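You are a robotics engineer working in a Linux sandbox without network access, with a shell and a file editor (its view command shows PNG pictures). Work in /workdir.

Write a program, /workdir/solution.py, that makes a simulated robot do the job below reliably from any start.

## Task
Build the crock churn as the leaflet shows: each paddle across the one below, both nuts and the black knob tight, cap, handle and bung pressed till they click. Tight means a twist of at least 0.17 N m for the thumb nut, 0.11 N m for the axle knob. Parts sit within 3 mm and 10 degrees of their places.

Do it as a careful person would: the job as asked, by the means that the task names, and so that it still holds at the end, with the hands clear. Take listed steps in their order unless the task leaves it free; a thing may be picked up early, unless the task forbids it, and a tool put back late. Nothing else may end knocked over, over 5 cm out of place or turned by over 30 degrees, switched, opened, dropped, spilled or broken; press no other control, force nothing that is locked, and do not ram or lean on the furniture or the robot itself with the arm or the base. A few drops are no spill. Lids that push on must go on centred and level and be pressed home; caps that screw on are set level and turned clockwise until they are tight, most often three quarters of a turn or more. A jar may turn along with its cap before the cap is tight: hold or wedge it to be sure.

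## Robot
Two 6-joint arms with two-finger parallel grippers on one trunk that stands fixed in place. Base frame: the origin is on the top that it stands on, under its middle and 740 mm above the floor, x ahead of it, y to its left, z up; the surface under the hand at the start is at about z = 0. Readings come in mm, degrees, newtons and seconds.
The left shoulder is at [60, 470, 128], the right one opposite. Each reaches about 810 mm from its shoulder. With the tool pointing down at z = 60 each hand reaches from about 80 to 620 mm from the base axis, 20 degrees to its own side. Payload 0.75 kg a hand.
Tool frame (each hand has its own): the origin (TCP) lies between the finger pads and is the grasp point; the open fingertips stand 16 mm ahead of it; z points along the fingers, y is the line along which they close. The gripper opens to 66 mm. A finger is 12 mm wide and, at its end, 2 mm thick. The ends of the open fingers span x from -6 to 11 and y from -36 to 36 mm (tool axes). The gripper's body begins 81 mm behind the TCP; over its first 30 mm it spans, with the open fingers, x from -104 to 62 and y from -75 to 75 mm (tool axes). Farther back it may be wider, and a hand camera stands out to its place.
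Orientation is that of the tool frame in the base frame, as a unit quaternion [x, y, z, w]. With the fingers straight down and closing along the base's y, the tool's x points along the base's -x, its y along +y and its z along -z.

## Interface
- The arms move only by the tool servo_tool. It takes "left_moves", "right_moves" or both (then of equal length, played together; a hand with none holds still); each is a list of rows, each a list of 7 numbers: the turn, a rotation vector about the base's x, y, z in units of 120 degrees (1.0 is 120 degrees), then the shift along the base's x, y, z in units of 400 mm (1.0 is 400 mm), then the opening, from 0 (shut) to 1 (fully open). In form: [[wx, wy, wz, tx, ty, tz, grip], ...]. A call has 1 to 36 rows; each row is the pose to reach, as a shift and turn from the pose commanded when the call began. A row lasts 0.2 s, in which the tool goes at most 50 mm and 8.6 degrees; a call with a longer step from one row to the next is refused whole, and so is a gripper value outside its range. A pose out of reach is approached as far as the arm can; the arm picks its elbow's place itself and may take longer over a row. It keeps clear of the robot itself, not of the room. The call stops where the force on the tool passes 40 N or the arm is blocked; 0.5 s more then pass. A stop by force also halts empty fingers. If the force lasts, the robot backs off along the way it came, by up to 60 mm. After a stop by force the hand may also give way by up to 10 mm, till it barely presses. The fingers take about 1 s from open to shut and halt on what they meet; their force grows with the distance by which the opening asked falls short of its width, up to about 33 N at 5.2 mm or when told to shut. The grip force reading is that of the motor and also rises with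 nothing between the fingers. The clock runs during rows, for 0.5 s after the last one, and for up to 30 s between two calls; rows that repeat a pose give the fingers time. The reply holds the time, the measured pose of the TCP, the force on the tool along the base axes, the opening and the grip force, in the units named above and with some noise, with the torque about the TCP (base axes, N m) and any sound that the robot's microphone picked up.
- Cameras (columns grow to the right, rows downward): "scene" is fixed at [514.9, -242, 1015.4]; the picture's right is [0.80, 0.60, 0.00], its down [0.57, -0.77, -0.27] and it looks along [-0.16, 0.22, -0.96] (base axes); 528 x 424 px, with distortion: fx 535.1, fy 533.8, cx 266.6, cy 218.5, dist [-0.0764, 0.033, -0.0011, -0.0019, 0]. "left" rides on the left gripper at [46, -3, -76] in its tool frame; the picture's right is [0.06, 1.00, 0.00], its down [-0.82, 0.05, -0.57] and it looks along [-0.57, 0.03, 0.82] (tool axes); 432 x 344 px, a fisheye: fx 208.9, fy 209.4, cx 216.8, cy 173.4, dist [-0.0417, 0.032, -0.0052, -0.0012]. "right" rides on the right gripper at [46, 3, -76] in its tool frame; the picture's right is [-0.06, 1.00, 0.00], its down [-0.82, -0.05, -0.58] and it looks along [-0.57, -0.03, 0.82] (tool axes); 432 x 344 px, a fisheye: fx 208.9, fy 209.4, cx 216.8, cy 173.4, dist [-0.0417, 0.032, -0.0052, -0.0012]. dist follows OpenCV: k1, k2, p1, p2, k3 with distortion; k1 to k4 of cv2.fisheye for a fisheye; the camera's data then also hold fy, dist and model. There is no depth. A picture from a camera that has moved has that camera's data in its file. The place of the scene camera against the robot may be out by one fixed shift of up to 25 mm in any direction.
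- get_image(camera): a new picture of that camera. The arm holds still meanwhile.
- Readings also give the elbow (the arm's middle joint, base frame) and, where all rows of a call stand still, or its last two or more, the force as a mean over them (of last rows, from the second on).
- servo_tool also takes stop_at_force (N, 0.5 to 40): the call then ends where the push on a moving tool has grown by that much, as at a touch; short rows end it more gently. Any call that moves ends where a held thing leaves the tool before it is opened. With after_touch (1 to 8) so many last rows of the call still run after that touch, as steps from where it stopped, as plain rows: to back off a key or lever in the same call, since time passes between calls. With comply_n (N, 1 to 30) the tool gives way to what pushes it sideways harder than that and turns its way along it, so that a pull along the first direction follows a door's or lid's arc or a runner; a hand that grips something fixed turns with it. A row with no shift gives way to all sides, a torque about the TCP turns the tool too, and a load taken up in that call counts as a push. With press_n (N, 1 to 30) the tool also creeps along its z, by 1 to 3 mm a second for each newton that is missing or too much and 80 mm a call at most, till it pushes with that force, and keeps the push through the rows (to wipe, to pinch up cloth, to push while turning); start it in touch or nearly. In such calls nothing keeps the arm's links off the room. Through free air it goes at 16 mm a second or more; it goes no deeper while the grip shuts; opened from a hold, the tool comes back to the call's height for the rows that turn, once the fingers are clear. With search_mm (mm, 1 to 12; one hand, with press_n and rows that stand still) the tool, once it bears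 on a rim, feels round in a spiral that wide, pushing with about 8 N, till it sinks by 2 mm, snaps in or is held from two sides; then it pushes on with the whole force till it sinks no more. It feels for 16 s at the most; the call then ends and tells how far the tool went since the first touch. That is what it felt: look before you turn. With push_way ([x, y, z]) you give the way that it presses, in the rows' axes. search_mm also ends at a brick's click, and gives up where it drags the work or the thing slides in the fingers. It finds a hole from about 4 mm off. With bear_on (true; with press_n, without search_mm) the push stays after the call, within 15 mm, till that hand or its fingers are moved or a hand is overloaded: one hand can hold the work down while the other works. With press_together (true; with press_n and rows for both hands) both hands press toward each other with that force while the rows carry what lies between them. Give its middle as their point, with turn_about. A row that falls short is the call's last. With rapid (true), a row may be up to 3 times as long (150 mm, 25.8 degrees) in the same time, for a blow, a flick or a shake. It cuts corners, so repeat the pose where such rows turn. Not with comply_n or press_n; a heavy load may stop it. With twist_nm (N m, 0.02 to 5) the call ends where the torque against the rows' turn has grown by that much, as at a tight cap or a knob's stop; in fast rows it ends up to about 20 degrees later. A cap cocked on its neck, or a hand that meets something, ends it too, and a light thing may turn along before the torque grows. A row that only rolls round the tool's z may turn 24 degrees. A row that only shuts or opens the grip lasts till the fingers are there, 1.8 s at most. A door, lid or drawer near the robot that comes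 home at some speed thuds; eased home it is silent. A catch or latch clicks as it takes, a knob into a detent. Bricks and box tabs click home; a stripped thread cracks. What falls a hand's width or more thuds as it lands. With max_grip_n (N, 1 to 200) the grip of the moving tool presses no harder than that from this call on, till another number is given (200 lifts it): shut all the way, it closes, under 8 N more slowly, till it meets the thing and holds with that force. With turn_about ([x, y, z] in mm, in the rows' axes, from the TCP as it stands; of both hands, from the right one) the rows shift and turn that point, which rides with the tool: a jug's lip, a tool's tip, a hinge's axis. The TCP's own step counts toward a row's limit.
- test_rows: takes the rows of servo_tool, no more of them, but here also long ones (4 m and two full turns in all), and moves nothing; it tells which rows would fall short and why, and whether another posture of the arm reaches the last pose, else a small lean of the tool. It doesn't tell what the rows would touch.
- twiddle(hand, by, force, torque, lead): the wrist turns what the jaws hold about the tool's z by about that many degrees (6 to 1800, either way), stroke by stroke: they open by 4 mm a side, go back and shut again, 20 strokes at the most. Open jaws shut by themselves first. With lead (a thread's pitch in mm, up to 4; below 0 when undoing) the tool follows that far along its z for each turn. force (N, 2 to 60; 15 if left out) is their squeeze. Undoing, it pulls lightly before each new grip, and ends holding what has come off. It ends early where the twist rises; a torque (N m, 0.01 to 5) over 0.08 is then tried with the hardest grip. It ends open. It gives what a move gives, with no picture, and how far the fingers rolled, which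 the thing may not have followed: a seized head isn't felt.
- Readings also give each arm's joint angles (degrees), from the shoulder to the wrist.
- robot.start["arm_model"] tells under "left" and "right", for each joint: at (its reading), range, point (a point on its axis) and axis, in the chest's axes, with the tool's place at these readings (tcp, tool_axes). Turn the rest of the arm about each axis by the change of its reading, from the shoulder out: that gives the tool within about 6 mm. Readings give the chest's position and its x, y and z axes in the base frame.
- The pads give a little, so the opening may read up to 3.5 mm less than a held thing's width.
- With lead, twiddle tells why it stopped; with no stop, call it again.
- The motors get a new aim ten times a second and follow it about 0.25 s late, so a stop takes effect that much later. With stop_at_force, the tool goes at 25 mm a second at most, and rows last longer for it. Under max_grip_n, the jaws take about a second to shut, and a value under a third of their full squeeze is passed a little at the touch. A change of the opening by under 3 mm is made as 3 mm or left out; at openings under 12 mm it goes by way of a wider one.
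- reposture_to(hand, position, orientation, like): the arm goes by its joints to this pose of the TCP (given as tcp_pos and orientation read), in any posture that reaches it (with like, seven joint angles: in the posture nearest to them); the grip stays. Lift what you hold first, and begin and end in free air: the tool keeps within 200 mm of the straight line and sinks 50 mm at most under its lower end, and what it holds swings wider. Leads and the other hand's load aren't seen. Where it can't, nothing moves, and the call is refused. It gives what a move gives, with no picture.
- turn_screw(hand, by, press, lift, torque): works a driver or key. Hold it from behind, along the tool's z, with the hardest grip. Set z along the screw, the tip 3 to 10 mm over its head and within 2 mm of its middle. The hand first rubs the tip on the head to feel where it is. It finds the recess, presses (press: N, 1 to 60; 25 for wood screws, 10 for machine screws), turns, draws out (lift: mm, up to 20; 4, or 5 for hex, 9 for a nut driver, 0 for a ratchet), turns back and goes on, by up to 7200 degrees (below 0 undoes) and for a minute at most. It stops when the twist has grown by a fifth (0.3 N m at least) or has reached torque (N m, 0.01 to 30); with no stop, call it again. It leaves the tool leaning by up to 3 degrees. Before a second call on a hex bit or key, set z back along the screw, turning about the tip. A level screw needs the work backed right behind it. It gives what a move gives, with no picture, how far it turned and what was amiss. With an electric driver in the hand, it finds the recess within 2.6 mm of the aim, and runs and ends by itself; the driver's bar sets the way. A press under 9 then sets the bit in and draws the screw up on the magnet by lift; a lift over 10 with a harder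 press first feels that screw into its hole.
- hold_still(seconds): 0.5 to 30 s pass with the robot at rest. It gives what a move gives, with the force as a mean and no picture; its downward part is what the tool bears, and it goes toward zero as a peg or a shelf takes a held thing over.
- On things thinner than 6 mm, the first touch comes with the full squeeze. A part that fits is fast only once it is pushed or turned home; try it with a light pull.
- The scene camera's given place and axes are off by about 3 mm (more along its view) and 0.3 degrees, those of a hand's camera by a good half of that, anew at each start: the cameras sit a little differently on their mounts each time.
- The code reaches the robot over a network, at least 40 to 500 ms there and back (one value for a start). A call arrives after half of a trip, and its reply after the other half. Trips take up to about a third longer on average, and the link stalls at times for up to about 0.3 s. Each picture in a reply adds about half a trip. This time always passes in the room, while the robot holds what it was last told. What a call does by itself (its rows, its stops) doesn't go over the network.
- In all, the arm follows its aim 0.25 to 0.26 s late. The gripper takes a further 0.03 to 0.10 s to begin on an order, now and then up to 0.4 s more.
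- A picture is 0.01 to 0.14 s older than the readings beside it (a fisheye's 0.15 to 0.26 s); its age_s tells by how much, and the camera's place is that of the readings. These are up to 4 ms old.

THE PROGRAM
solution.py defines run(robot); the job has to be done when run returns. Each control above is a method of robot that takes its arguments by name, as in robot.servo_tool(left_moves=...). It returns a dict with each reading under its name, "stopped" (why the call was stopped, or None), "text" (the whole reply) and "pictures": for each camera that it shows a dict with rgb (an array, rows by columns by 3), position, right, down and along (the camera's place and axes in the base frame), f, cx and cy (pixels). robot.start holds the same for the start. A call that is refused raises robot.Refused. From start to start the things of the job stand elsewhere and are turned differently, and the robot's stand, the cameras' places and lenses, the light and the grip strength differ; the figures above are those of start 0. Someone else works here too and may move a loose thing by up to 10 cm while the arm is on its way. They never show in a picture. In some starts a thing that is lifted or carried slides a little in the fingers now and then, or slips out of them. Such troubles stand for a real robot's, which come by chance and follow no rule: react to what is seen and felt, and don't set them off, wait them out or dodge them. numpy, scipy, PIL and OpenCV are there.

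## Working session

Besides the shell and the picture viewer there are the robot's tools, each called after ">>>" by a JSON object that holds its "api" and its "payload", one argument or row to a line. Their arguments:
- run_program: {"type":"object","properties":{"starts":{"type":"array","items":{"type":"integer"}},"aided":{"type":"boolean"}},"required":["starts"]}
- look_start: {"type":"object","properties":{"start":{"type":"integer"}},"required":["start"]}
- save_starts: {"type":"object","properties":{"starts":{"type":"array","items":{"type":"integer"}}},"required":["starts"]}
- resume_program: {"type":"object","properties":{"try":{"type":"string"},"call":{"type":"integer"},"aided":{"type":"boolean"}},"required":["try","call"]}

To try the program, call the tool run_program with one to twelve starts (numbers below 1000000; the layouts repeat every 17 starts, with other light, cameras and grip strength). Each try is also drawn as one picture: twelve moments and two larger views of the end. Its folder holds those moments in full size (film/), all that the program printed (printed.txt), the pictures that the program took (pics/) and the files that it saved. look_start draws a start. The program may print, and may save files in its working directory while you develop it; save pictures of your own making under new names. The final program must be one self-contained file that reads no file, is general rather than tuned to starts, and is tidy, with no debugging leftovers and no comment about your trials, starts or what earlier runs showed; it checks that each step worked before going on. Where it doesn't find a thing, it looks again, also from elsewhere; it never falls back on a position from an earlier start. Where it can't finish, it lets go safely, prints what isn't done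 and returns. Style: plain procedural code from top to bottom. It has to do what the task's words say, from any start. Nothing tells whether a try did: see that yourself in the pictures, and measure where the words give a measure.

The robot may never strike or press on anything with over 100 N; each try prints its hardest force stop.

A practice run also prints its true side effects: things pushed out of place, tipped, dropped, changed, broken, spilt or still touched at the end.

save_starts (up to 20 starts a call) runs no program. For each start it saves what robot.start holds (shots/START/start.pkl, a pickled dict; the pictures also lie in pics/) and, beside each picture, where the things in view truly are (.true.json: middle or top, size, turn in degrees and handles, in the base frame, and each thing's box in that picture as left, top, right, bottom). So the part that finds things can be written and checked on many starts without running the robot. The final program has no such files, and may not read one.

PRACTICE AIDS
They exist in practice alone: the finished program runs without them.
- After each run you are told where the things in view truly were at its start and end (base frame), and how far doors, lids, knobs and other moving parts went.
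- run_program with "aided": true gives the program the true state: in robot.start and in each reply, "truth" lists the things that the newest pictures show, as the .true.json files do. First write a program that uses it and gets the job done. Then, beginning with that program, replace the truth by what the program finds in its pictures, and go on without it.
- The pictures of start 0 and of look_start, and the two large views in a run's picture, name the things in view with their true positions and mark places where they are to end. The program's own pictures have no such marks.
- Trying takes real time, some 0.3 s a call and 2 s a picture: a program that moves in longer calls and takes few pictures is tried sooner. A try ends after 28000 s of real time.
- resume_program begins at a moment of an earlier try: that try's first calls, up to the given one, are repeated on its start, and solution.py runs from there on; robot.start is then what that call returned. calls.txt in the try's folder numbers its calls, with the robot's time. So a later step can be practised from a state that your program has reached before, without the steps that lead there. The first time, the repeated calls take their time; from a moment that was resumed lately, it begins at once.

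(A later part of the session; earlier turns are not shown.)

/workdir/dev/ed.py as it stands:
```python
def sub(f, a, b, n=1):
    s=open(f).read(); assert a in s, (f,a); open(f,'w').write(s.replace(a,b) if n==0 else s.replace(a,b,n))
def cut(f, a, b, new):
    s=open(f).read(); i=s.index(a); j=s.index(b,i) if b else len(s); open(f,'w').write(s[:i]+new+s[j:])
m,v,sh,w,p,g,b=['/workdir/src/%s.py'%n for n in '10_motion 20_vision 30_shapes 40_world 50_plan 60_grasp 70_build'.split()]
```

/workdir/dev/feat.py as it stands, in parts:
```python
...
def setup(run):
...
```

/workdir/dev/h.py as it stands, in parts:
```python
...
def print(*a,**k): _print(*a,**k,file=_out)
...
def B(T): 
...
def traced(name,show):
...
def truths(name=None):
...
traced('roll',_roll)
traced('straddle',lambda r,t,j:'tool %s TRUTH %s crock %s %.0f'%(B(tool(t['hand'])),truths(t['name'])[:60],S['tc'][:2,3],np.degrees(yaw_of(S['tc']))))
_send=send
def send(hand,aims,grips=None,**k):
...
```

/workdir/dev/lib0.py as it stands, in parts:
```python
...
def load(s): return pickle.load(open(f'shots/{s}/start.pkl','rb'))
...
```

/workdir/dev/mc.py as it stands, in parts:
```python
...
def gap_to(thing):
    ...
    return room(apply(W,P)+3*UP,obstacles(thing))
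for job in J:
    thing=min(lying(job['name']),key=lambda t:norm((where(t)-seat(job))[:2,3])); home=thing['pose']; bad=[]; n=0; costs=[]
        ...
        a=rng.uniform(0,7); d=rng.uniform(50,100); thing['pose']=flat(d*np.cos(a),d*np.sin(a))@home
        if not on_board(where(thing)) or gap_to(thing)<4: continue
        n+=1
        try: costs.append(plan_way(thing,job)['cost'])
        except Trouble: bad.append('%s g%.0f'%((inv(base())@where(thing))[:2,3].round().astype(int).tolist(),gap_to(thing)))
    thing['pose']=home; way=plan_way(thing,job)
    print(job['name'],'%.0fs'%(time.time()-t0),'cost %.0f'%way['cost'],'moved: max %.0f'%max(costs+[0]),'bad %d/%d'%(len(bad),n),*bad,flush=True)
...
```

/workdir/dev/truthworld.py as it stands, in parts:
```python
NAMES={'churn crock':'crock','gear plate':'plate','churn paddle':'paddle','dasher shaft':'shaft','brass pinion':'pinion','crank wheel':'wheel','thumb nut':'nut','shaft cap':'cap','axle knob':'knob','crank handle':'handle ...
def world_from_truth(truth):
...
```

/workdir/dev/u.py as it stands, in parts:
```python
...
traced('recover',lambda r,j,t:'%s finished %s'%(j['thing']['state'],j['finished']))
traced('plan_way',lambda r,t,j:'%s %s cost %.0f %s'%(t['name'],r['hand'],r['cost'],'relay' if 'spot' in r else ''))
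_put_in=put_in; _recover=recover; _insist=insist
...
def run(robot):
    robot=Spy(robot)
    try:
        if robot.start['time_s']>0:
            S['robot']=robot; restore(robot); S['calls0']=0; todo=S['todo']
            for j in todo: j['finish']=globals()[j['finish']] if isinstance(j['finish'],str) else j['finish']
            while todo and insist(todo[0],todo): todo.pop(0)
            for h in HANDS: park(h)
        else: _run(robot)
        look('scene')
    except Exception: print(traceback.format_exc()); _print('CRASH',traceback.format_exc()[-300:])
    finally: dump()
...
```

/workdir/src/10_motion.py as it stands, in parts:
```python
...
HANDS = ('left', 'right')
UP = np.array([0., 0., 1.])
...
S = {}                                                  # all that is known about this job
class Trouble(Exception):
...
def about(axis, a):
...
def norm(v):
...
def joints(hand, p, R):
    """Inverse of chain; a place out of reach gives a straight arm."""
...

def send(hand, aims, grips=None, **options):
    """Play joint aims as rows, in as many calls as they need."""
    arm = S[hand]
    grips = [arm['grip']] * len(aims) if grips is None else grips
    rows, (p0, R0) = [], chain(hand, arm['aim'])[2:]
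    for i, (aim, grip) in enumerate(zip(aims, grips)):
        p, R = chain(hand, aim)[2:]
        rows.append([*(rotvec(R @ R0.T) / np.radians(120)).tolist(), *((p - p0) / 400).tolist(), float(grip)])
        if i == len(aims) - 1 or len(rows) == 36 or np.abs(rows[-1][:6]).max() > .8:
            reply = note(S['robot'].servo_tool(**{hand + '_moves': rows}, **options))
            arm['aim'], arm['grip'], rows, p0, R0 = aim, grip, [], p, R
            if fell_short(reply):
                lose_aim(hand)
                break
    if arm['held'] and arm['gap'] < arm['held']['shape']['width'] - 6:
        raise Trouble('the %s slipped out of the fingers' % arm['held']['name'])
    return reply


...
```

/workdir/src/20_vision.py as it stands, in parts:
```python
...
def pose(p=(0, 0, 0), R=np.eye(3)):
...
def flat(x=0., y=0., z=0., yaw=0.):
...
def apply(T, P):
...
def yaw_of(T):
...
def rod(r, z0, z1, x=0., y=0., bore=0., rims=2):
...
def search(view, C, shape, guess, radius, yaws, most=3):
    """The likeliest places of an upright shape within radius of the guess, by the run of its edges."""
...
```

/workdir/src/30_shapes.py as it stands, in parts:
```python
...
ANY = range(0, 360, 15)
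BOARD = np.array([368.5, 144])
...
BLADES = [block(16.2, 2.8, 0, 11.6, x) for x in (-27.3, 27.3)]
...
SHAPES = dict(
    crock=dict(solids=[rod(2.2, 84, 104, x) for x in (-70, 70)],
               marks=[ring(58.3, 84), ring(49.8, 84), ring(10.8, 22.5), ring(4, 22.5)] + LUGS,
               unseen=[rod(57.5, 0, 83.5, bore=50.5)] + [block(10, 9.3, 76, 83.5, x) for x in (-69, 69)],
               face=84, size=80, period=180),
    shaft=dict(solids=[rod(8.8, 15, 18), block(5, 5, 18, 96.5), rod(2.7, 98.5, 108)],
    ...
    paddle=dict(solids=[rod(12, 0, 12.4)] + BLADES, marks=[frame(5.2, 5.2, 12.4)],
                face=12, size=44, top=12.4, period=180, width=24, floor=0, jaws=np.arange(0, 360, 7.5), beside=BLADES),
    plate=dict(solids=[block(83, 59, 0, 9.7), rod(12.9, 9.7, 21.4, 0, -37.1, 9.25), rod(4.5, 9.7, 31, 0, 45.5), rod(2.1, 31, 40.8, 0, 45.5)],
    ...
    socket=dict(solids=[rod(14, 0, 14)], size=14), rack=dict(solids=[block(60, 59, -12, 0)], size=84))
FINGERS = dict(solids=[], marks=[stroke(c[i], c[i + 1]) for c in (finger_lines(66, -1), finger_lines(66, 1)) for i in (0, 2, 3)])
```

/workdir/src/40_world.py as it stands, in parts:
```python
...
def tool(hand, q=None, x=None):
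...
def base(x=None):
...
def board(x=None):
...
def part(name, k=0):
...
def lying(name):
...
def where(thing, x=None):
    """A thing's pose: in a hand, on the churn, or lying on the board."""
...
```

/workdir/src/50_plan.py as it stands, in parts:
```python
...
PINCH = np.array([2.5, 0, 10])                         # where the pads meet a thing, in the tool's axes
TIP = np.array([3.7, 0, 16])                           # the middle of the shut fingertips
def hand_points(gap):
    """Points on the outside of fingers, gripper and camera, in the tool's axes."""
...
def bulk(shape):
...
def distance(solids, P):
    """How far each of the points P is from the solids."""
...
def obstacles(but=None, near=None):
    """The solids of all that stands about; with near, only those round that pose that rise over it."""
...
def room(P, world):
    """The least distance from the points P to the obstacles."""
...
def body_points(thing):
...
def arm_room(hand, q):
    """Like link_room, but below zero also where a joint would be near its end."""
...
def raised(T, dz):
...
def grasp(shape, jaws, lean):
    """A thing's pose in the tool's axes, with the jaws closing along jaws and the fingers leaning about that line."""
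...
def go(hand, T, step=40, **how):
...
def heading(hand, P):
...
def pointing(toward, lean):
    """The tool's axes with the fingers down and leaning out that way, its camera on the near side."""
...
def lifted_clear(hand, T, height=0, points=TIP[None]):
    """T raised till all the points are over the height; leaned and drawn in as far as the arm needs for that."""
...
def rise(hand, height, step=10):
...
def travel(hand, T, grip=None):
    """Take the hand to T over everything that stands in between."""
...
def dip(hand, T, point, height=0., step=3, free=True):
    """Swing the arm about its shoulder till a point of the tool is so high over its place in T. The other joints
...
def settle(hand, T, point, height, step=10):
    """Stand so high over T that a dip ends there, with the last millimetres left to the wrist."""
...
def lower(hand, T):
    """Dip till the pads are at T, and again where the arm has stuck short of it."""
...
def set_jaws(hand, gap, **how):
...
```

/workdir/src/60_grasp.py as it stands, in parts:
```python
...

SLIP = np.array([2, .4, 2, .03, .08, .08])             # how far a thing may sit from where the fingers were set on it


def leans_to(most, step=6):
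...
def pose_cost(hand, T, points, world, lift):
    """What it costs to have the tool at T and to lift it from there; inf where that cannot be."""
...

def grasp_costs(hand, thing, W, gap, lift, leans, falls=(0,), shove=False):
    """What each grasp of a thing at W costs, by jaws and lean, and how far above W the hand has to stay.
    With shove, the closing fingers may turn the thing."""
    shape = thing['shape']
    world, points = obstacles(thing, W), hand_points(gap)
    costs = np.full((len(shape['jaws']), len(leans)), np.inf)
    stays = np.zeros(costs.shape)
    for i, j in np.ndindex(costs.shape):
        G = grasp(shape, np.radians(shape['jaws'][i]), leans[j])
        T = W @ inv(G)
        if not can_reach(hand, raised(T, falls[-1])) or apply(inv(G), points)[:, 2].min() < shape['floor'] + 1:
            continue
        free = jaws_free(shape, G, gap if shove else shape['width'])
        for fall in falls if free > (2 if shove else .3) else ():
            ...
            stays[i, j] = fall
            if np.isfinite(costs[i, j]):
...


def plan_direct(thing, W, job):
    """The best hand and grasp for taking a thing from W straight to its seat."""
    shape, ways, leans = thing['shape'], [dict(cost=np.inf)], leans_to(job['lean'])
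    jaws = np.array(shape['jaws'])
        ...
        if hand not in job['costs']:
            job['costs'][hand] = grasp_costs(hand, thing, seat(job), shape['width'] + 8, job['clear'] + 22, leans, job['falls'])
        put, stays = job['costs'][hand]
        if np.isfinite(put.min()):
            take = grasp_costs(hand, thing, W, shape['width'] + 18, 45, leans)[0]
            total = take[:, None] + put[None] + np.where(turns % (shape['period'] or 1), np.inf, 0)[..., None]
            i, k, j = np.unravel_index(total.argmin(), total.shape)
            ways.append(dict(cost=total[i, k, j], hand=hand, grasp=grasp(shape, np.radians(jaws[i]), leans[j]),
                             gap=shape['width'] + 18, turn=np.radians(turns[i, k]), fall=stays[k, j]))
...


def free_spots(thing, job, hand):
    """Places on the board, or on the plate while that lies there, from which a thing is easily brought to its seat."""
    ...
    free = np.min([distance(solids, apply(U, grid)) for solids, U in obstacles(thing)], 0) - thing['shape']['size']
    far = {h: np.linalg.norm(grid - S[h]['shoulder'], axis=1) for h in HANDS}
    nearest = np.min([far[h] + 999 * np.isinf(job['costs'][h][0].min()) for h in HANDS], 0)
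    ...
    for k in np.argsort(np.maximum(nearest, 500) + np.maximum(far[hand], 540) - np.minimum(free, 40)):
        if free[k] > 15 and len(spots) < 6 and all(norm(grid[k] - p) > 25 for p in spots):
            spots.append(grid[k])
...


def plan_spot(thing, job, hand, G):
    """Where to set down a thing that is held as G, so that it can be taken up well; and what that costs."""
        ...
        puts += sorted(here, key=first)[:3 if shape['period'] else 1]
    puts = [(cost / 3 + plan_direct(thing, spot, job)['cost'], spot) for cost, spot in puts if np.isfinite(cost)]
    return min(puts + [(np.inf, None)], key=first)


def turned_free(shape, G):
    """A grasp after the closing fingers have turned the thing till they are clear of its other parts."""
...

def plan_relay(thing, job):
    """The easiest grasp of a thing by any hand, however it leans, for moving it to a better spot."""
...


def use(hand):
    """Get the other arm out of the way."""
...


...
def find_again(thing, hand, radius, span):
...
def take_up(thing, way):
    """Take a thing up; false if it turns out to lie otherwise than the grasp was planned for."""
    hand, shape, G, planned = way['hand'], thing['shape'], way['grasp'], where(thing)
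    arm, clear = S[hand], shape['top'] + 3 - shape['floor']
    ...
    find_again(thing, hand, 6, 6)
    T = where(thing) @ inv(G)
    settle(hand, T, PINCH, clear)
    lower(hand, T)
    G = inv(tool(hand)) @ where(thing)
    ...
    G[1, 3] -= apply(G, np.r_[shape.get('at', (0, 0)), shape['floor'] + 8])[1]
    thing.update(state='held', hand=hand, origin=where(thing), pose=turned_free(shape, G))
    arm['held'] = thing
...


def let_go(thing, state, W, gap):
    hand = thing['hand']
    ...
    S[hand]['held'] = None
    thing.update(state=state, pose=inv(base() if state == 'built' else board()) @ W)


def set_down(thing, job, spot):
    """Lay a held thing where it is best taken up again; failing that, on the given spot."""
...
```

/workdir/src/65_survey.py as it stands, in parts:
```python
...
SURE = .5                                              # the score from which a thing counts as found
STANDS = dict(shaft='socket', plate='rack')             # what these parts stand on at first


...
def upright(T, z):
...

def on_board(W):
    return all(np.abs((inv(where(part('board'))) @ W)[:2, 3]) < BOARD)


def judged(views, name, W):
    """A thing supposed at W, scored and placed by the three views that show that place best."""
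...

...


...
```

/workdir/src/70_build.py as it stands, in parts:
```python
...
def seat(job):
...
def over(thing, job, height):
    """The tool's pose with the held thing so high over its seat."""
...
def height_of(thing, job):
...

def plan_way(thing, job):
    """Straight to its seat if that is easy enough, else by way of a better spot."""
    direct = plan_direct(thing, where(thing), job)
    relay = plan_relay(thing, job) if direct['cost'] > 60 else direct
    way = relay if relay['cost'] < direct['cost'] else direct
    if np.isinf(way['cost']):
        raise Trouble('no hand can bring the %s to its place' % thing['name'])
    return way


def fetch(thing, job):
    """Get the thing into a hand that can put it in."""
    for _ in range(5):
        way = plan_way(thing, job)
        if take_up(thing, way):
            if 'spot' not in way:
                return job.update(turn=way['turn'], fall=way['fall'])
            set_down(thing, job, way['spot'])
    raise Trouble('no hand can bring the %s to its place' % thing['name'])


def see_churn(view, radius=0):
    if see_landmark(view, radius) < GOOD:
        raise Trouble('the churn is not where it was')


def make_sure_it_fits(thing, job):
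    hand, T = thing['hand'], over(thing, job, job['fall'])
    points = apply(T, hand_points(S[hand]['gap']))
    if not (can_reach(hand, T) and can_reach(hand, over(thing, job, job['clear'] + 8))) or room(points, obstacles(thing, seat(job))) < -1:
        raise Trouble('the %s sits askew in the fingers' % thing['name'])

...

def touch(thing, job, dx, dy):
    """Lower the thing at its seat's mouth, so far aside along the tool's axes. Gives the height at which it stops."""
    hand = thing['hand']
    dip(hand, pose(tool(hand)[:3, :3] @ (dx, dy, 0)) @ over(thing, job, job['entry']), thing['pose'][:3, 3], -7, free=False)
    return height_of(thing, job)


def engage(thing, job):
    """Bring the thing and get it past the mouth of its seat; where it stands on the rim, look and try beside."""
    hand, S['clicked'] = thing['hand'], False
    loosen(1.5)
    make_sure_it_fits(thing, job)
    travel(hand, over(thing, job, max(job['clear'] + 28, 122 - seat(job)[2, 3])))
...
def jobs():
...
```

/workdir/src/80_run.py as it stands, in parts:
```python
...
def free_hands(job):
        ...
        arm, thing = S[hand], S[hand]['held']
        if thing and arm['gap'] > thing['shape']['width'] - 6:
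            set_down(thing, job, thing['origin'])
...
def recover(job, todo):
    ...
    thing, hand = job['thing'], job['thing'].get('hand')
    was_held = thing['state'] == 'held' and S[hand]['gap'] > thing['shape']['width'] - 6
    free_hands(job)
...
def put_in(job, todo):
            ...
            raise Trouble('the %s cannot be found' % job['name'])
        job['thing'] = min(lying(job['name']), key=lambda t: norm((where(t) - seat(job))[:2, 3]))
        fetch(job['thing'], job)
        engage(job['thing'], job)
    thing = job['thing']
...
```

```bash
cd /workdir; pkill -f dev/mc.py; cat > dev/t.py <<'E'
exec(open('/workdir/dev/ed.py').read())
sv='/workdir/src/65_survey.py'; r='/workdir/src/80_run.py'
cut(sv,'def on_board','def judged','')
sub(g,'''def free_spots(thing, job, hand):''','''def on_board(W, margin=0):
    return all(np.abs((inv(where(part('board'))) @ W)[:2, 3]) < BOARD - margin)


def arm_length(job, P):
    """How far the places P are from the nearest shoulder whose hand can do the job."""
    return np.min([np.linalg.norm(P - S[h]['shoulder'], axis=-1) + 999 * np.isinf(job['costs'][h][0].min()) for h in HANDS], 0)


def free_spots(thing, job, hand):''')
cut(g,"    far = {h: np.linalg.norm(grid","        if free[k] > 15",'''    far, spots = np.linalg.norm(grid - S[hand]['shoulder'], axis=1), []
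    for k in np.argsort(np.maximum(arm_length(job, grid), 500) + np.maximum(far, 540) - np.minimum(free, 40)):
''')
sub(g,'''def use(hand):''','''def plan_drag(thing, job):
    """How a fingertip best slides a thing that cannot be grasped: away from its neighbours and toward the arms."""
    W, world, points, ways = where(thing), obstacles(thing), hand_points(0), [dict(cost=np.inf)]
    edge, top = apply(raised(W, 3), body_points(thing)), apply(W, thing['shape']['top'] * UP)
    for a, length in product(np.radians(ANY), (30, 55, 80, 110)):
        step = about(2, a) @ (length, 0, 0)
        rooms = [room(edge + f * step, world) for f in np.linspace(0, 1, 12)]
        if min(rooms) < min(rooms[0] - 1, 8) or not on_board(pose(step) @ W, 20):
            continue
        worth = max(arm_length(job, top + step), 580) - 2 * min(rooms[-1], 35) + length / 8
        for hand, lean in product(HANDS, np.radians(range(0, 49, 8))):
            T = pose(top, pointing(heading(hand, top), lean)) @ pose(-TIP)
            cost = sum(pose_cost(hand, U, points, world, 30) for U in (T, pose(step) @ T))
            ways.append(dict(cost=worth + cost / 8, hand=hand, touch=inv(W) @ T, step=step))
    return min(ways, key=lambda way: way['cost'])


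def use(hand):''')
sub(g,'''def let_go(thing, state, W, gap):''','''def drag(thing, way):
    """Press the shut fingertips on a thing and slide it along the board."""
    hand = way['hand']
    use(hand)
    travel(hand, raised(where(thing) @ way['touch'], 30), grip=.7)
    find_again(thing, hand, 25, 20)
    set_jaws(hand, 0)
    T = where(thing) @ way['touch']
    settle(hand, T, TIP, 14)
    dip(hand, T, TIP, -5, free=False)
    go(hand, pose(way['step'] - 5 * UP) @ T, 5, learn=False)
    rise(hand, 40)
    set_jaws(hand, 50)
    thing['pose'] = pose(way['step']) @ thing['pose']
    find_again(thing, hand, 40, 90)


def let_go(thing, state, W, gap):''')
cut(b,'def plan_way','def see_churn','''def plan_way(thing, job):
    """Straight to its seat if that is easy enough, else by way of a better spot."""
    direct = plan_direct(thing, where(thing), job)
    relay = plan_relay(thing, job) if direct['cost'] > 60 else direct
    return relay if relay['cost'] < direct['cost'] else direct


def choose(job):
    """The nearest part for a job that can be grasped, and the way to do it; failing that, one that can be dragged."""
    things = sorted(lying(job['name']), key=lambda t: (t is not job['thing'], norm((where(t) - seat(job))[:2, 3])))
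    for plan, thing in product((plan_way, plan_drag), things):
        way = plan(thing, job)
        if np.isfinite(way['cost']):
            return thing, way
    raise Trouble('no hand can get at the %s' % job['name'])


def fetch(job):
    """Get a part for the job into a hand that can put it in."""
    for _ in range(6):
        job['thing'], way = choose(job)
        if 'step' in way:
            drag(job['thing'], way)
        elif take_up(job['thing'], way):
            if 'spot' not in way:
                return job.update(turn=way['turn'], fall=way['fall'])
            set_down(job['thing'], job, way['spot'])
    raise Trouble('no hand can bring the %s to its place' % job['name'])


''')
sub(r,'''        job['thing'] = min(lying(job['name']), key=lambda t: norm((where(t) - seat(job))[:2, 3]))
        fetch(job['thing'], job)
''','''        fetch(job)
''')
cut(b,'def touch','def engage','''def touch(thing, job, dx, dy):
    """Lower the thing at its seat's mouth, so far aside along the tool's axes, and farther if it seems to be going in.
    Gives the height at which it stops."""
    hand = thing['hand']
    T = pose(tool(hand)[:3, :3] @ (dx, dy, 0)) @ over(thing, job, job['entry'])
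    dip(hand, T, thing['pose'][:3, 3], -7, free=False)
    if job['level'] <= height_of(thing, job) < job['entry'] - 1.5:
        dip(hand, T, thing['pose'][:3, 3], -11, free=False)
    return height_of(thing, job)


''')
sub(g,'''    T = where(thing) @ inv(G)
    settle(hand, T, PINCH, clear)
    lower''','''    for stand in S['things']:
        if stand['name'] == STANDS.get(thing['name']) and norm((where(stand) - where(thing))[:3, 3]) < 30:
            stand['pose'] = thing['pose']
    T = where(thing) @ inv(G)
    settle(hand, T, PINCH, clear)
    lower''')
sub(sv,"STANDS = dict(shaft='socket', plate='rack')             # what these parts stand on at first\n","")
sub(sh,"FINGERS = ","STANDS = dict(shaft='socket', plate='rack')             # what these parts stand on at first\nFINGERS = ")
sub('/workdir/dev/u.py',"(t['name'],r['hand'],r['cost'],'relay' if 'spot' in r else ''))","(t['name'],r.get('hand'),r['cost'],'relay' if 'spot' in r else ''))\ntraced('plan_drag',lambda r,t,j:'%s %s cost %.0f %s'%(t['name'],r.get('hand'),r['cost'],inv(base())[:3,:3]@r['step']))")
sub('/workdir/dev/h.py',"traced('straddle',lambda r,t,j:'tool %s TRUTH %s crock %s %.0f'%(B(tool(t['hand'])),truths(t['name'])[:60],S['tc'][:2,3],np.degrees(yaw_of(S['tc']))))\n","")
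sub('/workdir/dev/mc.py',"""        try: costs.append(plan_way(thing,job)['cost'])
        except Trouble: bad.append('%s g%.0f'%((inv(base())@where(thing))[:2,3].round().astype(int).tolist(),gap_to(thing)))""","""        was='%s g%.0f'%((inv(base())@where(thing))[:2,3].round().astype(int).tolist(),gap_to(thing))
        for k in range(3):
            c=plan_way(thing,job)['cost']
            if np.isfinite(c): costs.append(c); break
            dr=plan_drag(thing,job)
            if 'step' not in dr: break
            thing['pose']=pose(dr['step'])@thing['pose']
        if k or np.isinf(c): bad.append(was+(' FAIL' if np.isinf(c) else ' ok%d'%k))""")
E
python dev/t.py; ./mk u; grep CHECKPOINT runs/027_start24/trace.txt; (timeout 400 python dev/mc.py 18 14 2 > /tmp/mc1 2>&1 &)
```

```text
== CHECKPOINT shaft call 62 t 161.0
== CHECKPOINT paddle call 99 t 239.6
== CHECKPOINT paddle call 134 t 313.4
```

```bash
cd /workdir; sed -i 's/while todo and insist(todo\[0\],todo): todo.pop(0)/while len(todo)>LEFT and insist(todo[0],todo): todo.pop(0)/; s/^CK=True/CK=True; LEFT=9/' dev/u.py; ./mk u
```

```text
(no output)
```

>>> {"api": "resume_program", "payload": {
  "try": "027_start24",
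  "call": 134
}}

```text
start 24: the program ran to its end; ended at 624 s after 132 calls; force stops 0; side effects: none; picture: runs/028_start24/film.png
truly, at the start (base frame, mm): churn crock middle [320.0, -62.0, 62.0], turned 135.0 degrees; dasher shaft middle [181.0, 4.0, 64.0], turned 135.0 degrees; churn paddle middle [597.0, -215.0, 17.0], turned 135.0 degrees; churn paddle middle [508.0, -128.0, 17.0], turned 135.0 degrees; churn paddle middle [640.0, -171.0, 17.0], turned 135.0 degrees; churn paddle middle [551.0, -83.0, 17.0], turned 135.0 degrees; gear plate middle [470.0, -252.0, 42.0], turned 135.0 degrees; brass pinion middle [265.0, 90.0, 16.0], turned 135.0 degrees; crank wheel middle [106.0, 106.0, 21.0], turned 135.0 degrees; thumb nut middle [314.0, 140.0, 16.0], turned 135.0 degrees; thumb nut middle [270.0, 183.0, 16.0], turned 135.0 degrees; shaft cap middle [221.0, 133.0, 17.0], turned 135.0 degrees; axle knob middle [225.0, 227.0, 16.0], turned 135.0 degrees; crank handle middle [183.0, 269.0, 35.0], turned 135.0 degrees; cork bung middle [155.0, 198.0, 21.0], turned 135.0 degrees; crock churn leaflet middle [163.0, -219.0, 133.0], turned 135.0 degrees
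truly, at the end (base frame, mm): churn crock middle [320.0, -62.0, 62.0], turned 135.0 degrees; dasher shaft middle [320.0, -62.0, 72.0], turned 135.0 degrees; churn paddle middle [320.0, -62.0, 83.0], turned -134.0 degrees; churn paddle middle [320.0, -62.0, 44.0], turned -46.0 degrees; churn paddle middle [320.0, -61.0, 70.0], turned -44.0 degrees; churn paddle middle [320.0, -62.0, 57.0], turned -135.0 degrees; gear plate middle [469.0, -252.0, 42.0], turned 136.0 degrees; brass pinion middle [265.0, 90.0, 16.0], turned 135.0 degrees; crank wheel middle [106.0, 106.0, 21.0], turned 135.0 degrees; thumb nut middle [314.0, 140.0, 16.0], turned 135.0 degrees; thumb nut middle [270.0, 183.0, 16.0], turned 135.0 degrees; shaft cap middle [221.0, 133.0, 17.0], turned 135.0 degrees; axle knob middle [225.0, 227.0, 16.0], turned 135.0 degrees; crank handle middle [183.0, 269.0, 35.0], turned 135.0 degrees; cork bung middle [155.0, 198.0, 21.0], turned 135.0 degrees; crock churn leaflet middle [163.0, -219.0, 133.0], turned 135.0 degrees
```

```bash
cd /workdir; ./show 028_start24 300 630 170 | grep -v "settle\|see_landmark\|see_held\|see_built" | awk '/plan_drag/{f=1} f&&n++<22 || /TROUBLE|plan_|-----/'; cat /tmp/mc1
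```

```text
 313.4 #0 plan_way paddle right cost 87 relay
TROUBLE the paddle is not where it was @ 321.3 #2 put_in/fetch/take_up/find_again []
 366.5 #25 plan_way paddle None cost inf 
 366.5 #25 plan_way paddle right cost 128 relay
 433.2 #42 plan_way paddle right cost 36 
----- 4 paddle
 474.5 #62 plan_way paddle None cost inf 
 474.5 #62 plan_drag paddle right cost 521 [ 14.95 -26.01   0.  ]
 482.8 #63 travel right miss [-1.  -3.3 -0.5]
 482.8 #64 see_lying paddle True 0.83 [-239.4 -53.3 0.0 | tilt 0.0 0.0 yaw -179.6]
 485.0 #65 set_jaws 0.0 -> 0.0 
 488.9 #67 dip h 14.0 at 12.5 err 0.23 -0.09 -> tool [-240.2 -56.5 41.3 | tilt -2.4 -8.7 yaw 76.0] Fz -0 
 491.9 #68 dip h -5.0 at 0.3 err -0.37 -0.08 -> tool [-239.8 -55.0 29.1 | tilt -2.1 -7.4 yaw 76.1] Fz 6 
 494.9 #69 go right miss [ 2.2 -1.4 -0.8] F [4.9, 2.8, 2.0]  
 497.4 #70 go right miss [ 0.7  1.1 -0.7] F [-9.5, -5.1, -3.2]  
 499.0 #71 set_jaws 50.0 -> 50.2 
 499.0 #72 see_lying paddle True 0.83 [-239.0 -52.8 0.0 | tilt 0.0 0.0 yaw -177.8]
 499.0 #72 plan_way paddle None cost inf 
 499.0 #72 plan_drag paddle right cost 520 [ 14.96 -26.     0.  ]
 504.4 #73 travel right miss [ 0.3  0.6 -3.8]
 504.4 #74 see_lying paddle True 0.83 [-239.3 -53.5 0.0 | tilt 0.0 0.0 yaw -177.9]
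 506.7 #75 set_jaws 0.0 -> 0.0 
 510.8 #77 dip h 14.0 at 15.8 err 0.66 -0.74 -> tool [-240.7 -56.5 44.5 | tilt -2.6 -9.0 yaw 75.9] Fz 1 
 514.3 #78 dip h -5.0 at 0.4 err -0.73 0.44 -> tool [-239.4 -55.7 29.2 | tilt -1.9 -7.8 yaw 75.7] Fz 5 
 517.4 #79 go right miss [1.6 1.4 0.6] F [-11.6, -7.6, -0.9]  
 519.8 #80 go right miss [ 0.8 -0.9 -1.2] F [14.7, 10.2, 0.5]  
 521.5 #81 set_jaws 50.0 -> 50.2 
 521.5 #82 see_lying paddle True 0.81 [-238.9 -53.0 0.0 | tilt 0.0 0.0 yaw -175.3]
 521.5 #82 plan_way paddle None cost inf 
 521.5 #82 plan_drag paddle right cost 520 [ 14.96 -26.     0.  ]
 543.5 #92 plan_way paddle right cost 79 relay
 575.3 #107 plan_way paddle right cost 34 
shaft 0s cost 33 moved: max 0 bad 0/0
paddle 32s cost 89 moved: max 157 bad 2/14 [-241, -122] g17 ok1 [-240, -45] g4 ok1
paddle 69s cost 116 moved: max 150 bad 1/14 [-254, -168] g8 ok1
paddle 100s cost 88 moved: max 118 bad 6/14 [-302, -183] g13 ok1 [-351, -127] g5 ok1 [-335, -172] g10 FAIL [-327, -169] g8 FAIL [-351, -127] g5 ok1 [-320, -182] g15 FAIL
paddle 130s cost 128 moved: max 229 bad 1/14 [-256, -177] g99 ok1
plate 130s cost 35 moved: max 0 bad 0/0
nut 154s cost 55 moved: max 67 bad 0/14
nut 155s cost 33 moved: max 41 bad 0/14
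pinion 177s cost 63 moved: max 77 bad 0/14
cap 204s cost 55 moved: max 61 bad 0/14
wheel 233s cost 60 moved: max 60 bad 0/14
knob 248s cost 55 moved: max 56 bad 0/14
handle 266s cost 54 moved: max 56 bad 0/14
bung 286s cost 59 moved: max 59 bad 0/14
```

```bash
cd /workdir; cat > dev/t.py <<'E'
exec(open('/workdir/dev/ed.py').read())
cut(g,'def plan_drag','def use(hand)','''def plan_rake(thing, job):
    """How the open fingertips best rake a paddle that cannot be grasped: away from its neighbours and toward the arms."""
    W, world, points, ways = where(thing), obstacles(thing), hand_points(RAKE), [dict(cost=np.inf)]
    edge, firm = apply(raised(W, 3), body_points(thing)), [o for o in world if o[0] is not bulk(thing['shape'])]
    for side, length in product((-1, 1), (25, 50, 80) if thing['name'] == 'paddle' else ()):
        way = side * W[:3, 1]
        if min(room(edge + s * way, firm) for s in range(8, length + 9, 8)) < 3 or not on_board(pose(length * way) @ W, 15):
            continue
        worth = max(arm_length(job, W[:3, 3] + length * way), 580) - 2 * min(room(edge + length * way, world), 35) + length / 8
        for hand, toward, lean in product(HANDS, (-np.pi / 2, np.pi / 2), leans_to(42)):
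            U = pose(R=pointing(toward, lean)) @ pose(-TIP)
            U = raised(U, 3 - apply(U, points)[:, 2].min())
            back = next((s for s in range(0, 40, 2) if distance(BLADES, apply(flat(0, -side * s) @ U, points)).min() > 3), 0)
            U, step = flat(0, -side * back) @ U, (length + 3) * way
            cost = sum(pose_cost(hand, T, points, world if T[0, 3] == (W @ U)[0, 3] else firm, 25) for T in (W @ U, pose(step) @ W @ U))
            ways += [dict(cost=worth + cost / 8, hand=hand, behind=U, step=step)] * (back > 0)
    return min(ways, key=lambda way: way['cost'])


''')
sub(g,"""            cost = sum(pose_cost(hand, T, points, world if T[0, 3] == (W @ U)[0, 3] else firm, 25) for T in (W @ U, pose(step) @ W @ U))
""","""            cost = pose_cost(hand, W @ U, points, world, 25) + pose_cost(hand, pose(step) @ W @ U, points, firm, 25)
""")
cut(g,'def drag','def let_go','''def rake(thing, way):
    hand = way['hand']
    use(hand)
    travel(hand, raised(where(thing) @ way['behind'], 45), grip=RAKE / 66)
    find_again(thing, hand, 25, 20)
    T = where(thing) @ way['behind']
    settle(hand, T, PINCH, 16)
    lower(hand, T)
    go(hand, pose(way['step'] - UP) @ T, 5, learn=False)
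    go(hand, lifted_clear(hand, pose(way['step'] * (1 - 5 / norm(way['step'])) + 50 * UP) @ T), 8, learn=False)
    thing['pose'] = pose(way['step']) @ thing['pose']
    find_again(thing, hand, 35, 45)


''')
sub(g,"set on it\n","set on it\nRAKE = 44                                              # the opening with which the fingers span a paddle's hub\n")
sub(b,"plan_drag","plan_rake"); sub(b,"drag(job","rake(job"); sub(b,"can be dragged","can be raked out")
sub('/workdir/dev/u.py','plan_drag','plan_rake'); sub('/workdir/dev/mc.py','plan_drag','plan_rake')
sub('/workdir/dev/mc.py',"for job in J:","for job in J[:5]:")
sub('/workdir/dev/mc.py',"            if 'step' not in dr: break","            if 'step' not in dr: was+=' others %s'%[np.isfinite(plan_way(t,job)['cost']) for t in lying('paddle') if t is not thing]; break")
E
python dev/t.py; ./mk u; (timeout 500 python dev/mc.py 17 30 2 > /tmp/mc1 2>&1 &); timeout 500 python dev/mc.py 18 30 2; cat /tmp/mc1
```

```text
shaft 0s cost 33 moved: max 0 bad 0/0
paddle 110s cost 89 moved: max 220 bad 8/30 [-241, -122] g17 others [np.True_, np.True_, np.True_] FAIL [-240, -45] g4 others [np.True_, np.True_, np.True_] FAIL [-232, -56] g16 others [np.True_, np.True_, np.True_] FAIL [-176, -183] g12 others [np.True_, np.True_, np.True_] FAIL [-224, -53] g13 others [np.True_, np.True_, np.True_] FAIL [-225, -127] g6 others [np.True_, np.True_, np.True_] FAIL [-268, -54] g13 others [np.True_, np.True_, np.True_] FAIL [-234, -55] g15 others [np.True_, np.True_, np.True_] FAIL
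paddle 220s cost 116 moved: max 181 bad 5/30 [-110, -174] g99 ok1 [-140, -183] g84 others [np.True_, np.True_] FAIL [-130, -178] g91 others [np.True_, np.True_] FAIL [-250, -166] g8 others [np.True_, np.False_] FAIL [-115, -176] g99 ok1
paddle 295s cost 88 moved: max 128 bad 12/30 [-308, -178] g8 others [np.True_] FAIL [-354, -120] g12 others [np.False_] FAIL [-272, -174] g12 others [np.False_] FAIL [-366, -158] g6 others [np.True_] FAIL [-362, -130] g7 others [np.False_] FAIL [-281, -178] g15 others [np.False_] FAIL [-271, -165] g4 others [np.False_] FAIL [-268, -166] g5 others [np.False_] FAIL [-264, -171] g10 others [np.False_] FAIL [-238, -49] g9 others [np.True_] FAIL [-367, -136] g5 others [np.True_] FAIL [-287, -180] g14 others [np.False_] FAIL
paddle 371s cost 128 moved: max 148 bad 3/30 [-348, -174] g99 others [] FAIL [-359, -156] g99 others [] FAIL [-368, -176] g99 others [] FAIL
shaft 0s cost 33 moved: max 0 bad 0/0
paddle 27s cost 47 moved: max 79 bad 2/30 [-251, -45] g4 others [np.True_, np.True_, np.True_] FAIL [-269, -46] g5 others [np.True_, np.True_, np.True_] FAIL
paddle 33s cost 44 moved: max 51 bad 0/30
paddle 63s cost 36 moved: max 99 bad 1/30 [-255, -49] g8 others [np.True_] FAIL
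paddle 68s cost 39 moved: max 42 bad 0/30
```

```bash
cd /workdir; cat > dev/t.py <<'E'
exec(open('/workdir/dev/feat.py').read())
V=setup('021_start18'); world_from_truth(V[0]['truth']); J=jobs()
job=J[0]; t=part('shaft'); t.update(state='built',pose=inv(base())@seat(job))
job=J[1]; P=lying('paddle'); thing=P[0]; shape=thing['shape']
for t in P[1:]: t['state']='gone'
plan_direct(thing,where(thing),job); points=hand_points(RAKE); world=obstacles(thing); side=1
for xy,side in (((-140,-183),1),((-348,-174),1),((-234,-55),-1),((-268,-54),-1)):
    thing['pose']=upright(base()@flat(*xy),0); W=where(thing); print(xy)
    for toward in (-np.pi/2,np.pi/2):
      out=[]
      for lean in np.radians(range(-42,43,6)):
        U = pose(R=pointing(toward, lean)) @ pose(-TIP)
        U = raised(U, 3 - apply(U, points)[:, 2].min())
        back = next((s for s in range(0, 40, 2) if distance(BLADES, apply(flat(0, -side * s) @ U, points)).min() > 3), 0)
        T=W@flat(0,-side*back)@U
        out.append('%d:b%d a%.0f/%.0f c%.0f'%(round(np.degrees(lean)),back,*[arm_room('right',joints('right',T[:3,3]+dz*UP,T[:3,:3])) for dz in (0,25)],room(apply(T,points),world)))
      print('  ',*out,sep='|')
E
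python dev/t.py
```

```text
(-140, -183)
  |-42:b10 a-11/-12 c99|-36:b10 a-11/-11 c99|-30:b10 a-11/-11 c99|-24:b12 a-11/-11 c99|-18:b12 a-11/-11 c99|-12:b12 a-11/-11 c99|-6:b12 a-11/-11 c99|0:b14 a-11/-11 c99|6:b14 a-11/-11 c99|12:b16 a-11/-11 c99|18:b16 a-11/-11 c93|24:b18 a-39/-0 c89|30:b20 a-30/-28 c84|36:b20 a-14/-8 c76|42:b24 a-6/2 c72
  |-42:b30 a-3/-4 c39|-36:b26 a-5/-6 c36|-30:b22 a-6/-7 c37|-24:b22 a-7/-7 c48|-18:b20 a-11/-11 c59|-12:b18 a-11/-11 c66|-6:b16 a-11/-11 c70|0:b16 a-11/-11 c78|6:b14 a-11/-11 c87|12:b12 a-11/-11 c97|18:b12 a-11/-11 c99|24:b12 a-11/-11 c99|30:b12 a-11/-11 c99|36:b12 a-11/-11 c99|42:b10 a-11/-12 c99
(-348, -174)
  |-42:b10 a-11/-11 c99|-36:b10 a-11/-11 c99|-30:b10 a-11/-11 c99|-24:b12 a-11/-11 c99|-18:b12 a-11/-11 c99|-12:b12 a-11/-11 c99|-6:b12 a-11/-11 c99|0:b14 a-11/-11 c99|6:b14 a-11/-11 c99|12:b16 a-11/-11 c99|18:b16 a-11/-11 c91|24:b18 a-11/-11 c82|30:b20 a-11/-11 c75|36:b20 a-39/-2 c67|42:b24 a-34/-34 c64
  |-42:b30 a-34/-34 c30|-36:b26 a-39/-1 c27|-30:b22 a-11/-11 c29|-24:b22 a-11/-11 c41|-18:b20 a-11/-11 c53|-12:b18 a-11/-11 c67|-6:b16 a-11/-11 c80|0:b16 a-11/-11 c95|6:b14 a-11/-11 c99|12:b12 a-11/-11 c99|18:b12 a-11/-11 c99|24:b12 a-11/-11 c99|30:b12 a-11/-11 c99|36:b12 a-11/-11 c99|42:b10 a-11/-11 c99
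(-234, -55)
  |-42:b30 a-11/-12 c-7|-36:b26 a-11/-11 c-3|-30:b22 a-11/-11 c0|-24:b22 a-11/-11 c0|-18:b20 a-38/-9 c2|-12:b18 a-29/-28 c4|-6:b16 a-6/-2 c4|0:b16 a15/20 c2|6:b14 a31/37 c2|12:b12 a41/49 c2|18:b12 a44/53 c1|24:b12 a46/51 c-1|30:b12 a44/46 c-2|36:b12 a37/44 c-3|42:b10 a31/36 c-5
  |-42:b10 a30/33 c-8|-36:b10 a35/42 c-5|-30:b10 a43/45 c-3|-24:b12 a43/52 c-4|-18:b12 a46/51 c-3|-12:b12 a45/48 c-1|-6:b12 a34/41 c1|0:b14 a19/25 c0|6:b14 a-1/4 c3|12:b16 a-24/-20 c3|18:b16 a-38/-1 c5|24:b18 a-11/-11 c4|30:b20 a-11/-11 c2|36:b20 a-11/-11 c2|42:b24 a-11/-12 c-1
(-268, -54)
  |-42:b30 a-11/-11 c-8|-36:b26 a-11/-11 c-4|-30:b22 a-11/-11 c-1|-24:b22 a-11/-11 c-1|-18:b20 a-11/-11 c1|-12:b18 a-29/-29 c3|-6:b16 a-15/-11 c3|0:b16 a8/13 c1|6:b14 a24/30 c1|12:b12 a38/43 c1|18:b12 a42/48 c-0|24:b12 a44/47 c-2|30:b12 a40/44 c-3|36:b12 a36/43 c-4|42:b10 a29/35 c-5
  |-42:b10 a27/32 c-8|-36:b10 a34/41 c-5|-30:b10 a40/42 c-4|-24:b12 a41/49 c-5|-18:b12 a41/50 c-4|-12:b12 a39/47 c-2|-6:b12 a28/34 c-0|0:b14 a13/18 c-1|6:b14 a-9/-4 c2|12:b16 a-30/-30 c2|18:b16 a-11/-11 c4|24:b18 a-11/-11 c3|30:b20 a-11/-11 c1|36:b20 a-11/-11 c1|42:b24 a-11/-12 c-2
```

```bash
cd /workdir; cat > dev/t.py <<'E'
exec(open('/workdir/dev/env.py').read()); exec(open('/workdir/dev/truthworld.py').read())
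import re
for run in '017_start1 022_start18 022_start20 024_start22 024_start23'.split():
    L=pickle.load(open(f'/workdir/runs/{run}/log.pkl','rb'))
    tr_=open(f'/workdir/runs/{run}/trace.txt').read(); i=re.search(r'Trouble: the (\w+) is not where it was',tr_); name=i[1]
    c=int(re.findall(r' #(\d+) ',tr_[:i.start()])[-1])
    sc=[(k,o['truth']) for k,(n,a,o) in enumerate(L) if n=='get_image']
    a=sc[0][1]; cr=[t for t in a if t['name']=='churn crock'][0]; U=inv(flat(*cr['centre'][:2],0,np.radians(cr['yaw'])))
    f=lambda T:[apply(U,t['centre'])[:2].round().astype(int).tolist()+[round(t['yaw']-cr['yaw'])] for t in T if NAMES.get(t['name'])==name]
    b=[f(t) for k,t in sc if k>=c][:3]
    print(run,name,f(a),'->',*b)
E
python dev/t.py
```

```text
017_start1 paddle [[-305, -85, 0], [-180, -85, 0], [-305, -146, 0], [-180, -147, 0]] -> [[-214, -84, 1], [1, -1, -190], [-305, -146, 0], [2, -2, -278]]
022_start18 paddle [[-305, -85, 0], [-180, -85, 0], [-305, -146, 0], [-180, -147, 0]] -> [[-305, -85, 0], [-126, -113, 6], [-305, -146, 0], [-180, -147, 0]] [[-305, -85, 0], [-126, -113, 6], [-305, -146, 0], [-180, -147, 0]] [[-305, -85, 0], [-126, -113, 6], [-305, -146, 0], [-180, -147, 0]]
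022_start20 paddle [[-305, -88, 0], [-180, -87, 0], [-304, -150, 0], [-178, -149, 0]] -> [[0, 0, -176], [0, 0, 5], [-295, -91, 1], [0, 0, -265]] [[0, 0, -176], [0, 0, 5], [-295, -91, 1], [0, 0, -265]] [[0, 0, -176], [0, 0, 5], [-295, -91, 1], [0, 0, -265]]
024_start22 knob [[270, -140, 0]] -> [[216, -57, -3]] [[216, -57, -3]] [[216, -57, -3]]
024_start23 nut [[145, -139, 0], [207, -139, 0]] -> [[59, -105, -4], [207, -139, 0]] [[59, -105, -4], [207, -139, 0]] [[59, -105, -4], [207, -139, 0]]
```

```bash
cd /workdir; cat > dev/t.py <<'E'
exec(open('/workdir/dev/ed.py').read())
r='/workdir/src/80_run.py'
cut(g,'def plan_rake','def use(hand)','')
cut(g,'def rake','def let_go','')
sub(g,"RAKE = 44                                              # the opening with which the fingers span a paddle's hub\n","")
sub(g,"def grasp_costs(hand, thing, W, gap,","def grasp_costs(hand, thing, shape, W, gap,")
sub(g,"""    shape = thing['shape']
    world, points = obstacles(thing, W), hand_points(gap)""","""    world, points = obstacles(thing, W), hand_points(gap)""")
sub(g,"shape, ways, leans = thing['shape'], [dict(cost=np.inf)], leans_to(job['lean'])","shape, ways, leans = SHAPES[job['name']], [dict(cost=np.inf)], leans_to(job['lean'])")
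sub(g,"grasp_costs(hand, thing, seat(job),","grasp_costs(hand, thing, shape, seat(job),")
sub(g,"grasp_costs(hand, thing, W, shape['width'] + 18","grasp_costs(hand, thing, shape, W, shape['width'] + 18")
sub(g,"ways.append(dict(cost=total[i, k, j], hand=hand, grasp","ways.append(dict(cost=total[i, k, j], hand=hand, shape=shape, grasp")
sub(g,"(cost / 3 + plan_direct(thing, spot, job)['cost'], spot)","(cost / 3 + min(plan_direct(thing, spot, job)['cost'], arm_length(job, spot[:3, 3])), spot)")
cut(g,'def plan_relay','def use(hand)','''def holds(thing):
    """How a thing may be held, with the opening for it, in groups; the later ones are for tight corners."""
    shape = thing['shape']
    groups = [[(shape, 66 if 'beside' in shape else shape['width'] + 22)], [(shape, shape['width'] + 10)]]
    return groups + [[(dict(shape, **end), end['width'] + 9) for end in shape.get('ends', [])]]


def plan_relay(thing, job):
    """The easiest grasp of a thing by any hand, however it leans, for moving it to a better spot."""
    ways, leans = [dict(cost=np.inf)], leans_to(54, 3)
    for group in holds(thing):
        for (shape, gap), hand in product(group, HANDS):
            take = grasp_costs(hand, thing, shape, where(thing), gap, 45, leans, shove=True)[0]
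            i, j = np.unravel_index(take.argmin(), take.shape)
            if np.isfinite(take[i, j]):
                G = grasp(shape, np.radians(shape['jaws'][i]), leans[j])
                cost, spot = plan_spot(thing, job, hand, turned_free(shape, G))
                ways.append(dict(cost=take[i, j] + cost, hand=hand, shape=shape, grasp=G, gap=gap, spot=spot))
        if any(np.isfinite(way['cost']) for way in ways):
            break
    return min(ways, key=lambda way: way['cost'])


''')
sub(g,"hand, shape, G, planned = way['hand'], thing['shape'], way['grasp'], where(thing)","hand, shape, G, planned = way['hand'], way['shape'], way['grasp'], where(thing)")
sub(g,"thing.update(state='held', hand=hand, origin","thing.update(state='held', hand=hand, shape=shape, origin")
sub(g,"    thing.update(state=state, pose=inv(","    thing.update(state=state, shape=SHAPES[thing['name']], pose=inv(")
sub(sh,"jaws=np.arange(0, 360, 7.5), beside=BLADES),","jaws=np.arange(0, 360, 7.5), beside=BLADES,\n                ends=[dict(at=(x, 0), width=5.6, jaws=(90, 270), beside=[rod(12, 0, 12.4)]) for x in (-32, 32)]),")
sub(m,"    if arm['held'] and arm['gap'] < arm['held']['shape']['width'] - 6:","    if arm['held'] and not grips_it(hand):")
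sub(m,"def send(","""def grips_it(hand):
    width = S[hand]['held']['shape']['width']
    return S[hand]['gap'] > max(width - 6, width / 3)


def send(""")
sub(r,"if thing and arm['gap'] > thing['shape']['width'] - 6:","if thing and grips_it(hand):")
sub(r,"S[hand]['gap'] > thing['shape']['width'] - 6","grips_it(hand)")
cut(b,'def choose','def see_churn','''def choose(job):
    """The nearest part for a job that can be grasped, and the way to do it."""
    for thing in sorted(lying(job['name']), key=lambda t: (t is not job['thing'], norm((where(t) - seat(job))[:2, 3]))):
        way = plan_way(thing, job)
        if np.isfinite(way['cost']):
            return thing, way
    raise Trouble('no hand can get at the %s' % job['name'])


def fetch(job):
    """Get a part for the job into a hand that can put it in."""
    for _ in range(6):
        job['thing'], way = choose(job)
        if take_up(job['thing'], way):
            if 'spot' not in way:
                return job.update(turn=way['turn'], fall=way['fall'])
            set_down(job['thing'], job, way['spot'])
    raise Trouble('no hand can bring the %s to its place' % job['name'])


''')
s=open('/workdir/dev/u.py').read(); open('/workdir/dev/u.py','w').write(''.join(l for l in s.splitlines(True) if 'plan_rake' not in l).replace("'relay' if 'spot' in r else ''","'relay gap %.0f'%r['gap'] if 'spot' in r else ''"))
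cut('/workdir/dev/mc.py',"        for k in range(3):","    thing['pose']=home; way","""        way=plan_way(thing,job); c=way['cost']
        if np.isinf(c): bad.append(was+' FAIL%s'%''.join('+-'[int(np.isinf(plan_way(t,job)['cost']))] for t in lying(job['name']) if t is not thing))
        else:
            costs.append(c)
            if c>300 or way['gap']<thing['shape']['width']+12: bad.append(was+' gap%d/%d'%(way['gap'],c))
""")
sub('/workdir/dev/mc.py',"if not on_board(where(thing)) or gap_to(thing)<4: continue","if not on_board(where(thing),12) or gap_to(thing)<4 or norm(where(thing)[:2,3])>max(norm(home[:2,3]),560): continue")
E
python dev/t.py; ./mk u; (timeout 560 python dev/mc.py 17 30 2 > /tmp/mc1 2>&1 &); timeout 560 python dev/mc.py 18 24 2; cat /tmp/mc1
```

```text
shaft 0s cost 33 moved: max 0 bad 0/0
paddle 75s cost 89 moved: max 157 bad 4/24 [-240, -45] g4 FAIL+++ [-232, -56] g16 gap14/90 [-224, -53] g13 gap14/85 [-234, -55] g15 gap14/90
paddle 151s cost 116 moved: max 181 bad 0/24
paddle 217s cost 88 moved: max 107 bad 4/24 [-238, -49] g9 gap14/78 [-257, -54] g13 gap14/84 [-263, -47] g6 FAIL+ [-254, -170] g10 FAIL-
paddle 275s cost 128 moved: max 154 bad 0/24
shaft 0s cost 33 moved: max 0 bad 0/0
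paddle 29s cost 47 moved: max 79 bad 2/30 [-251, -45] g4 FAIL+++ [-269, -46] g5 FAIL+++
paddle 34s cost 44 moved: max 51 bad 0/30
paddle 75s cost 36 moved: max 118 bad 2/30 [-255, -49] g8 gap14/69 [-224, -52] g11 gap34/117
paddle 79s cost 39 moved: max 40 bad 0/30
```

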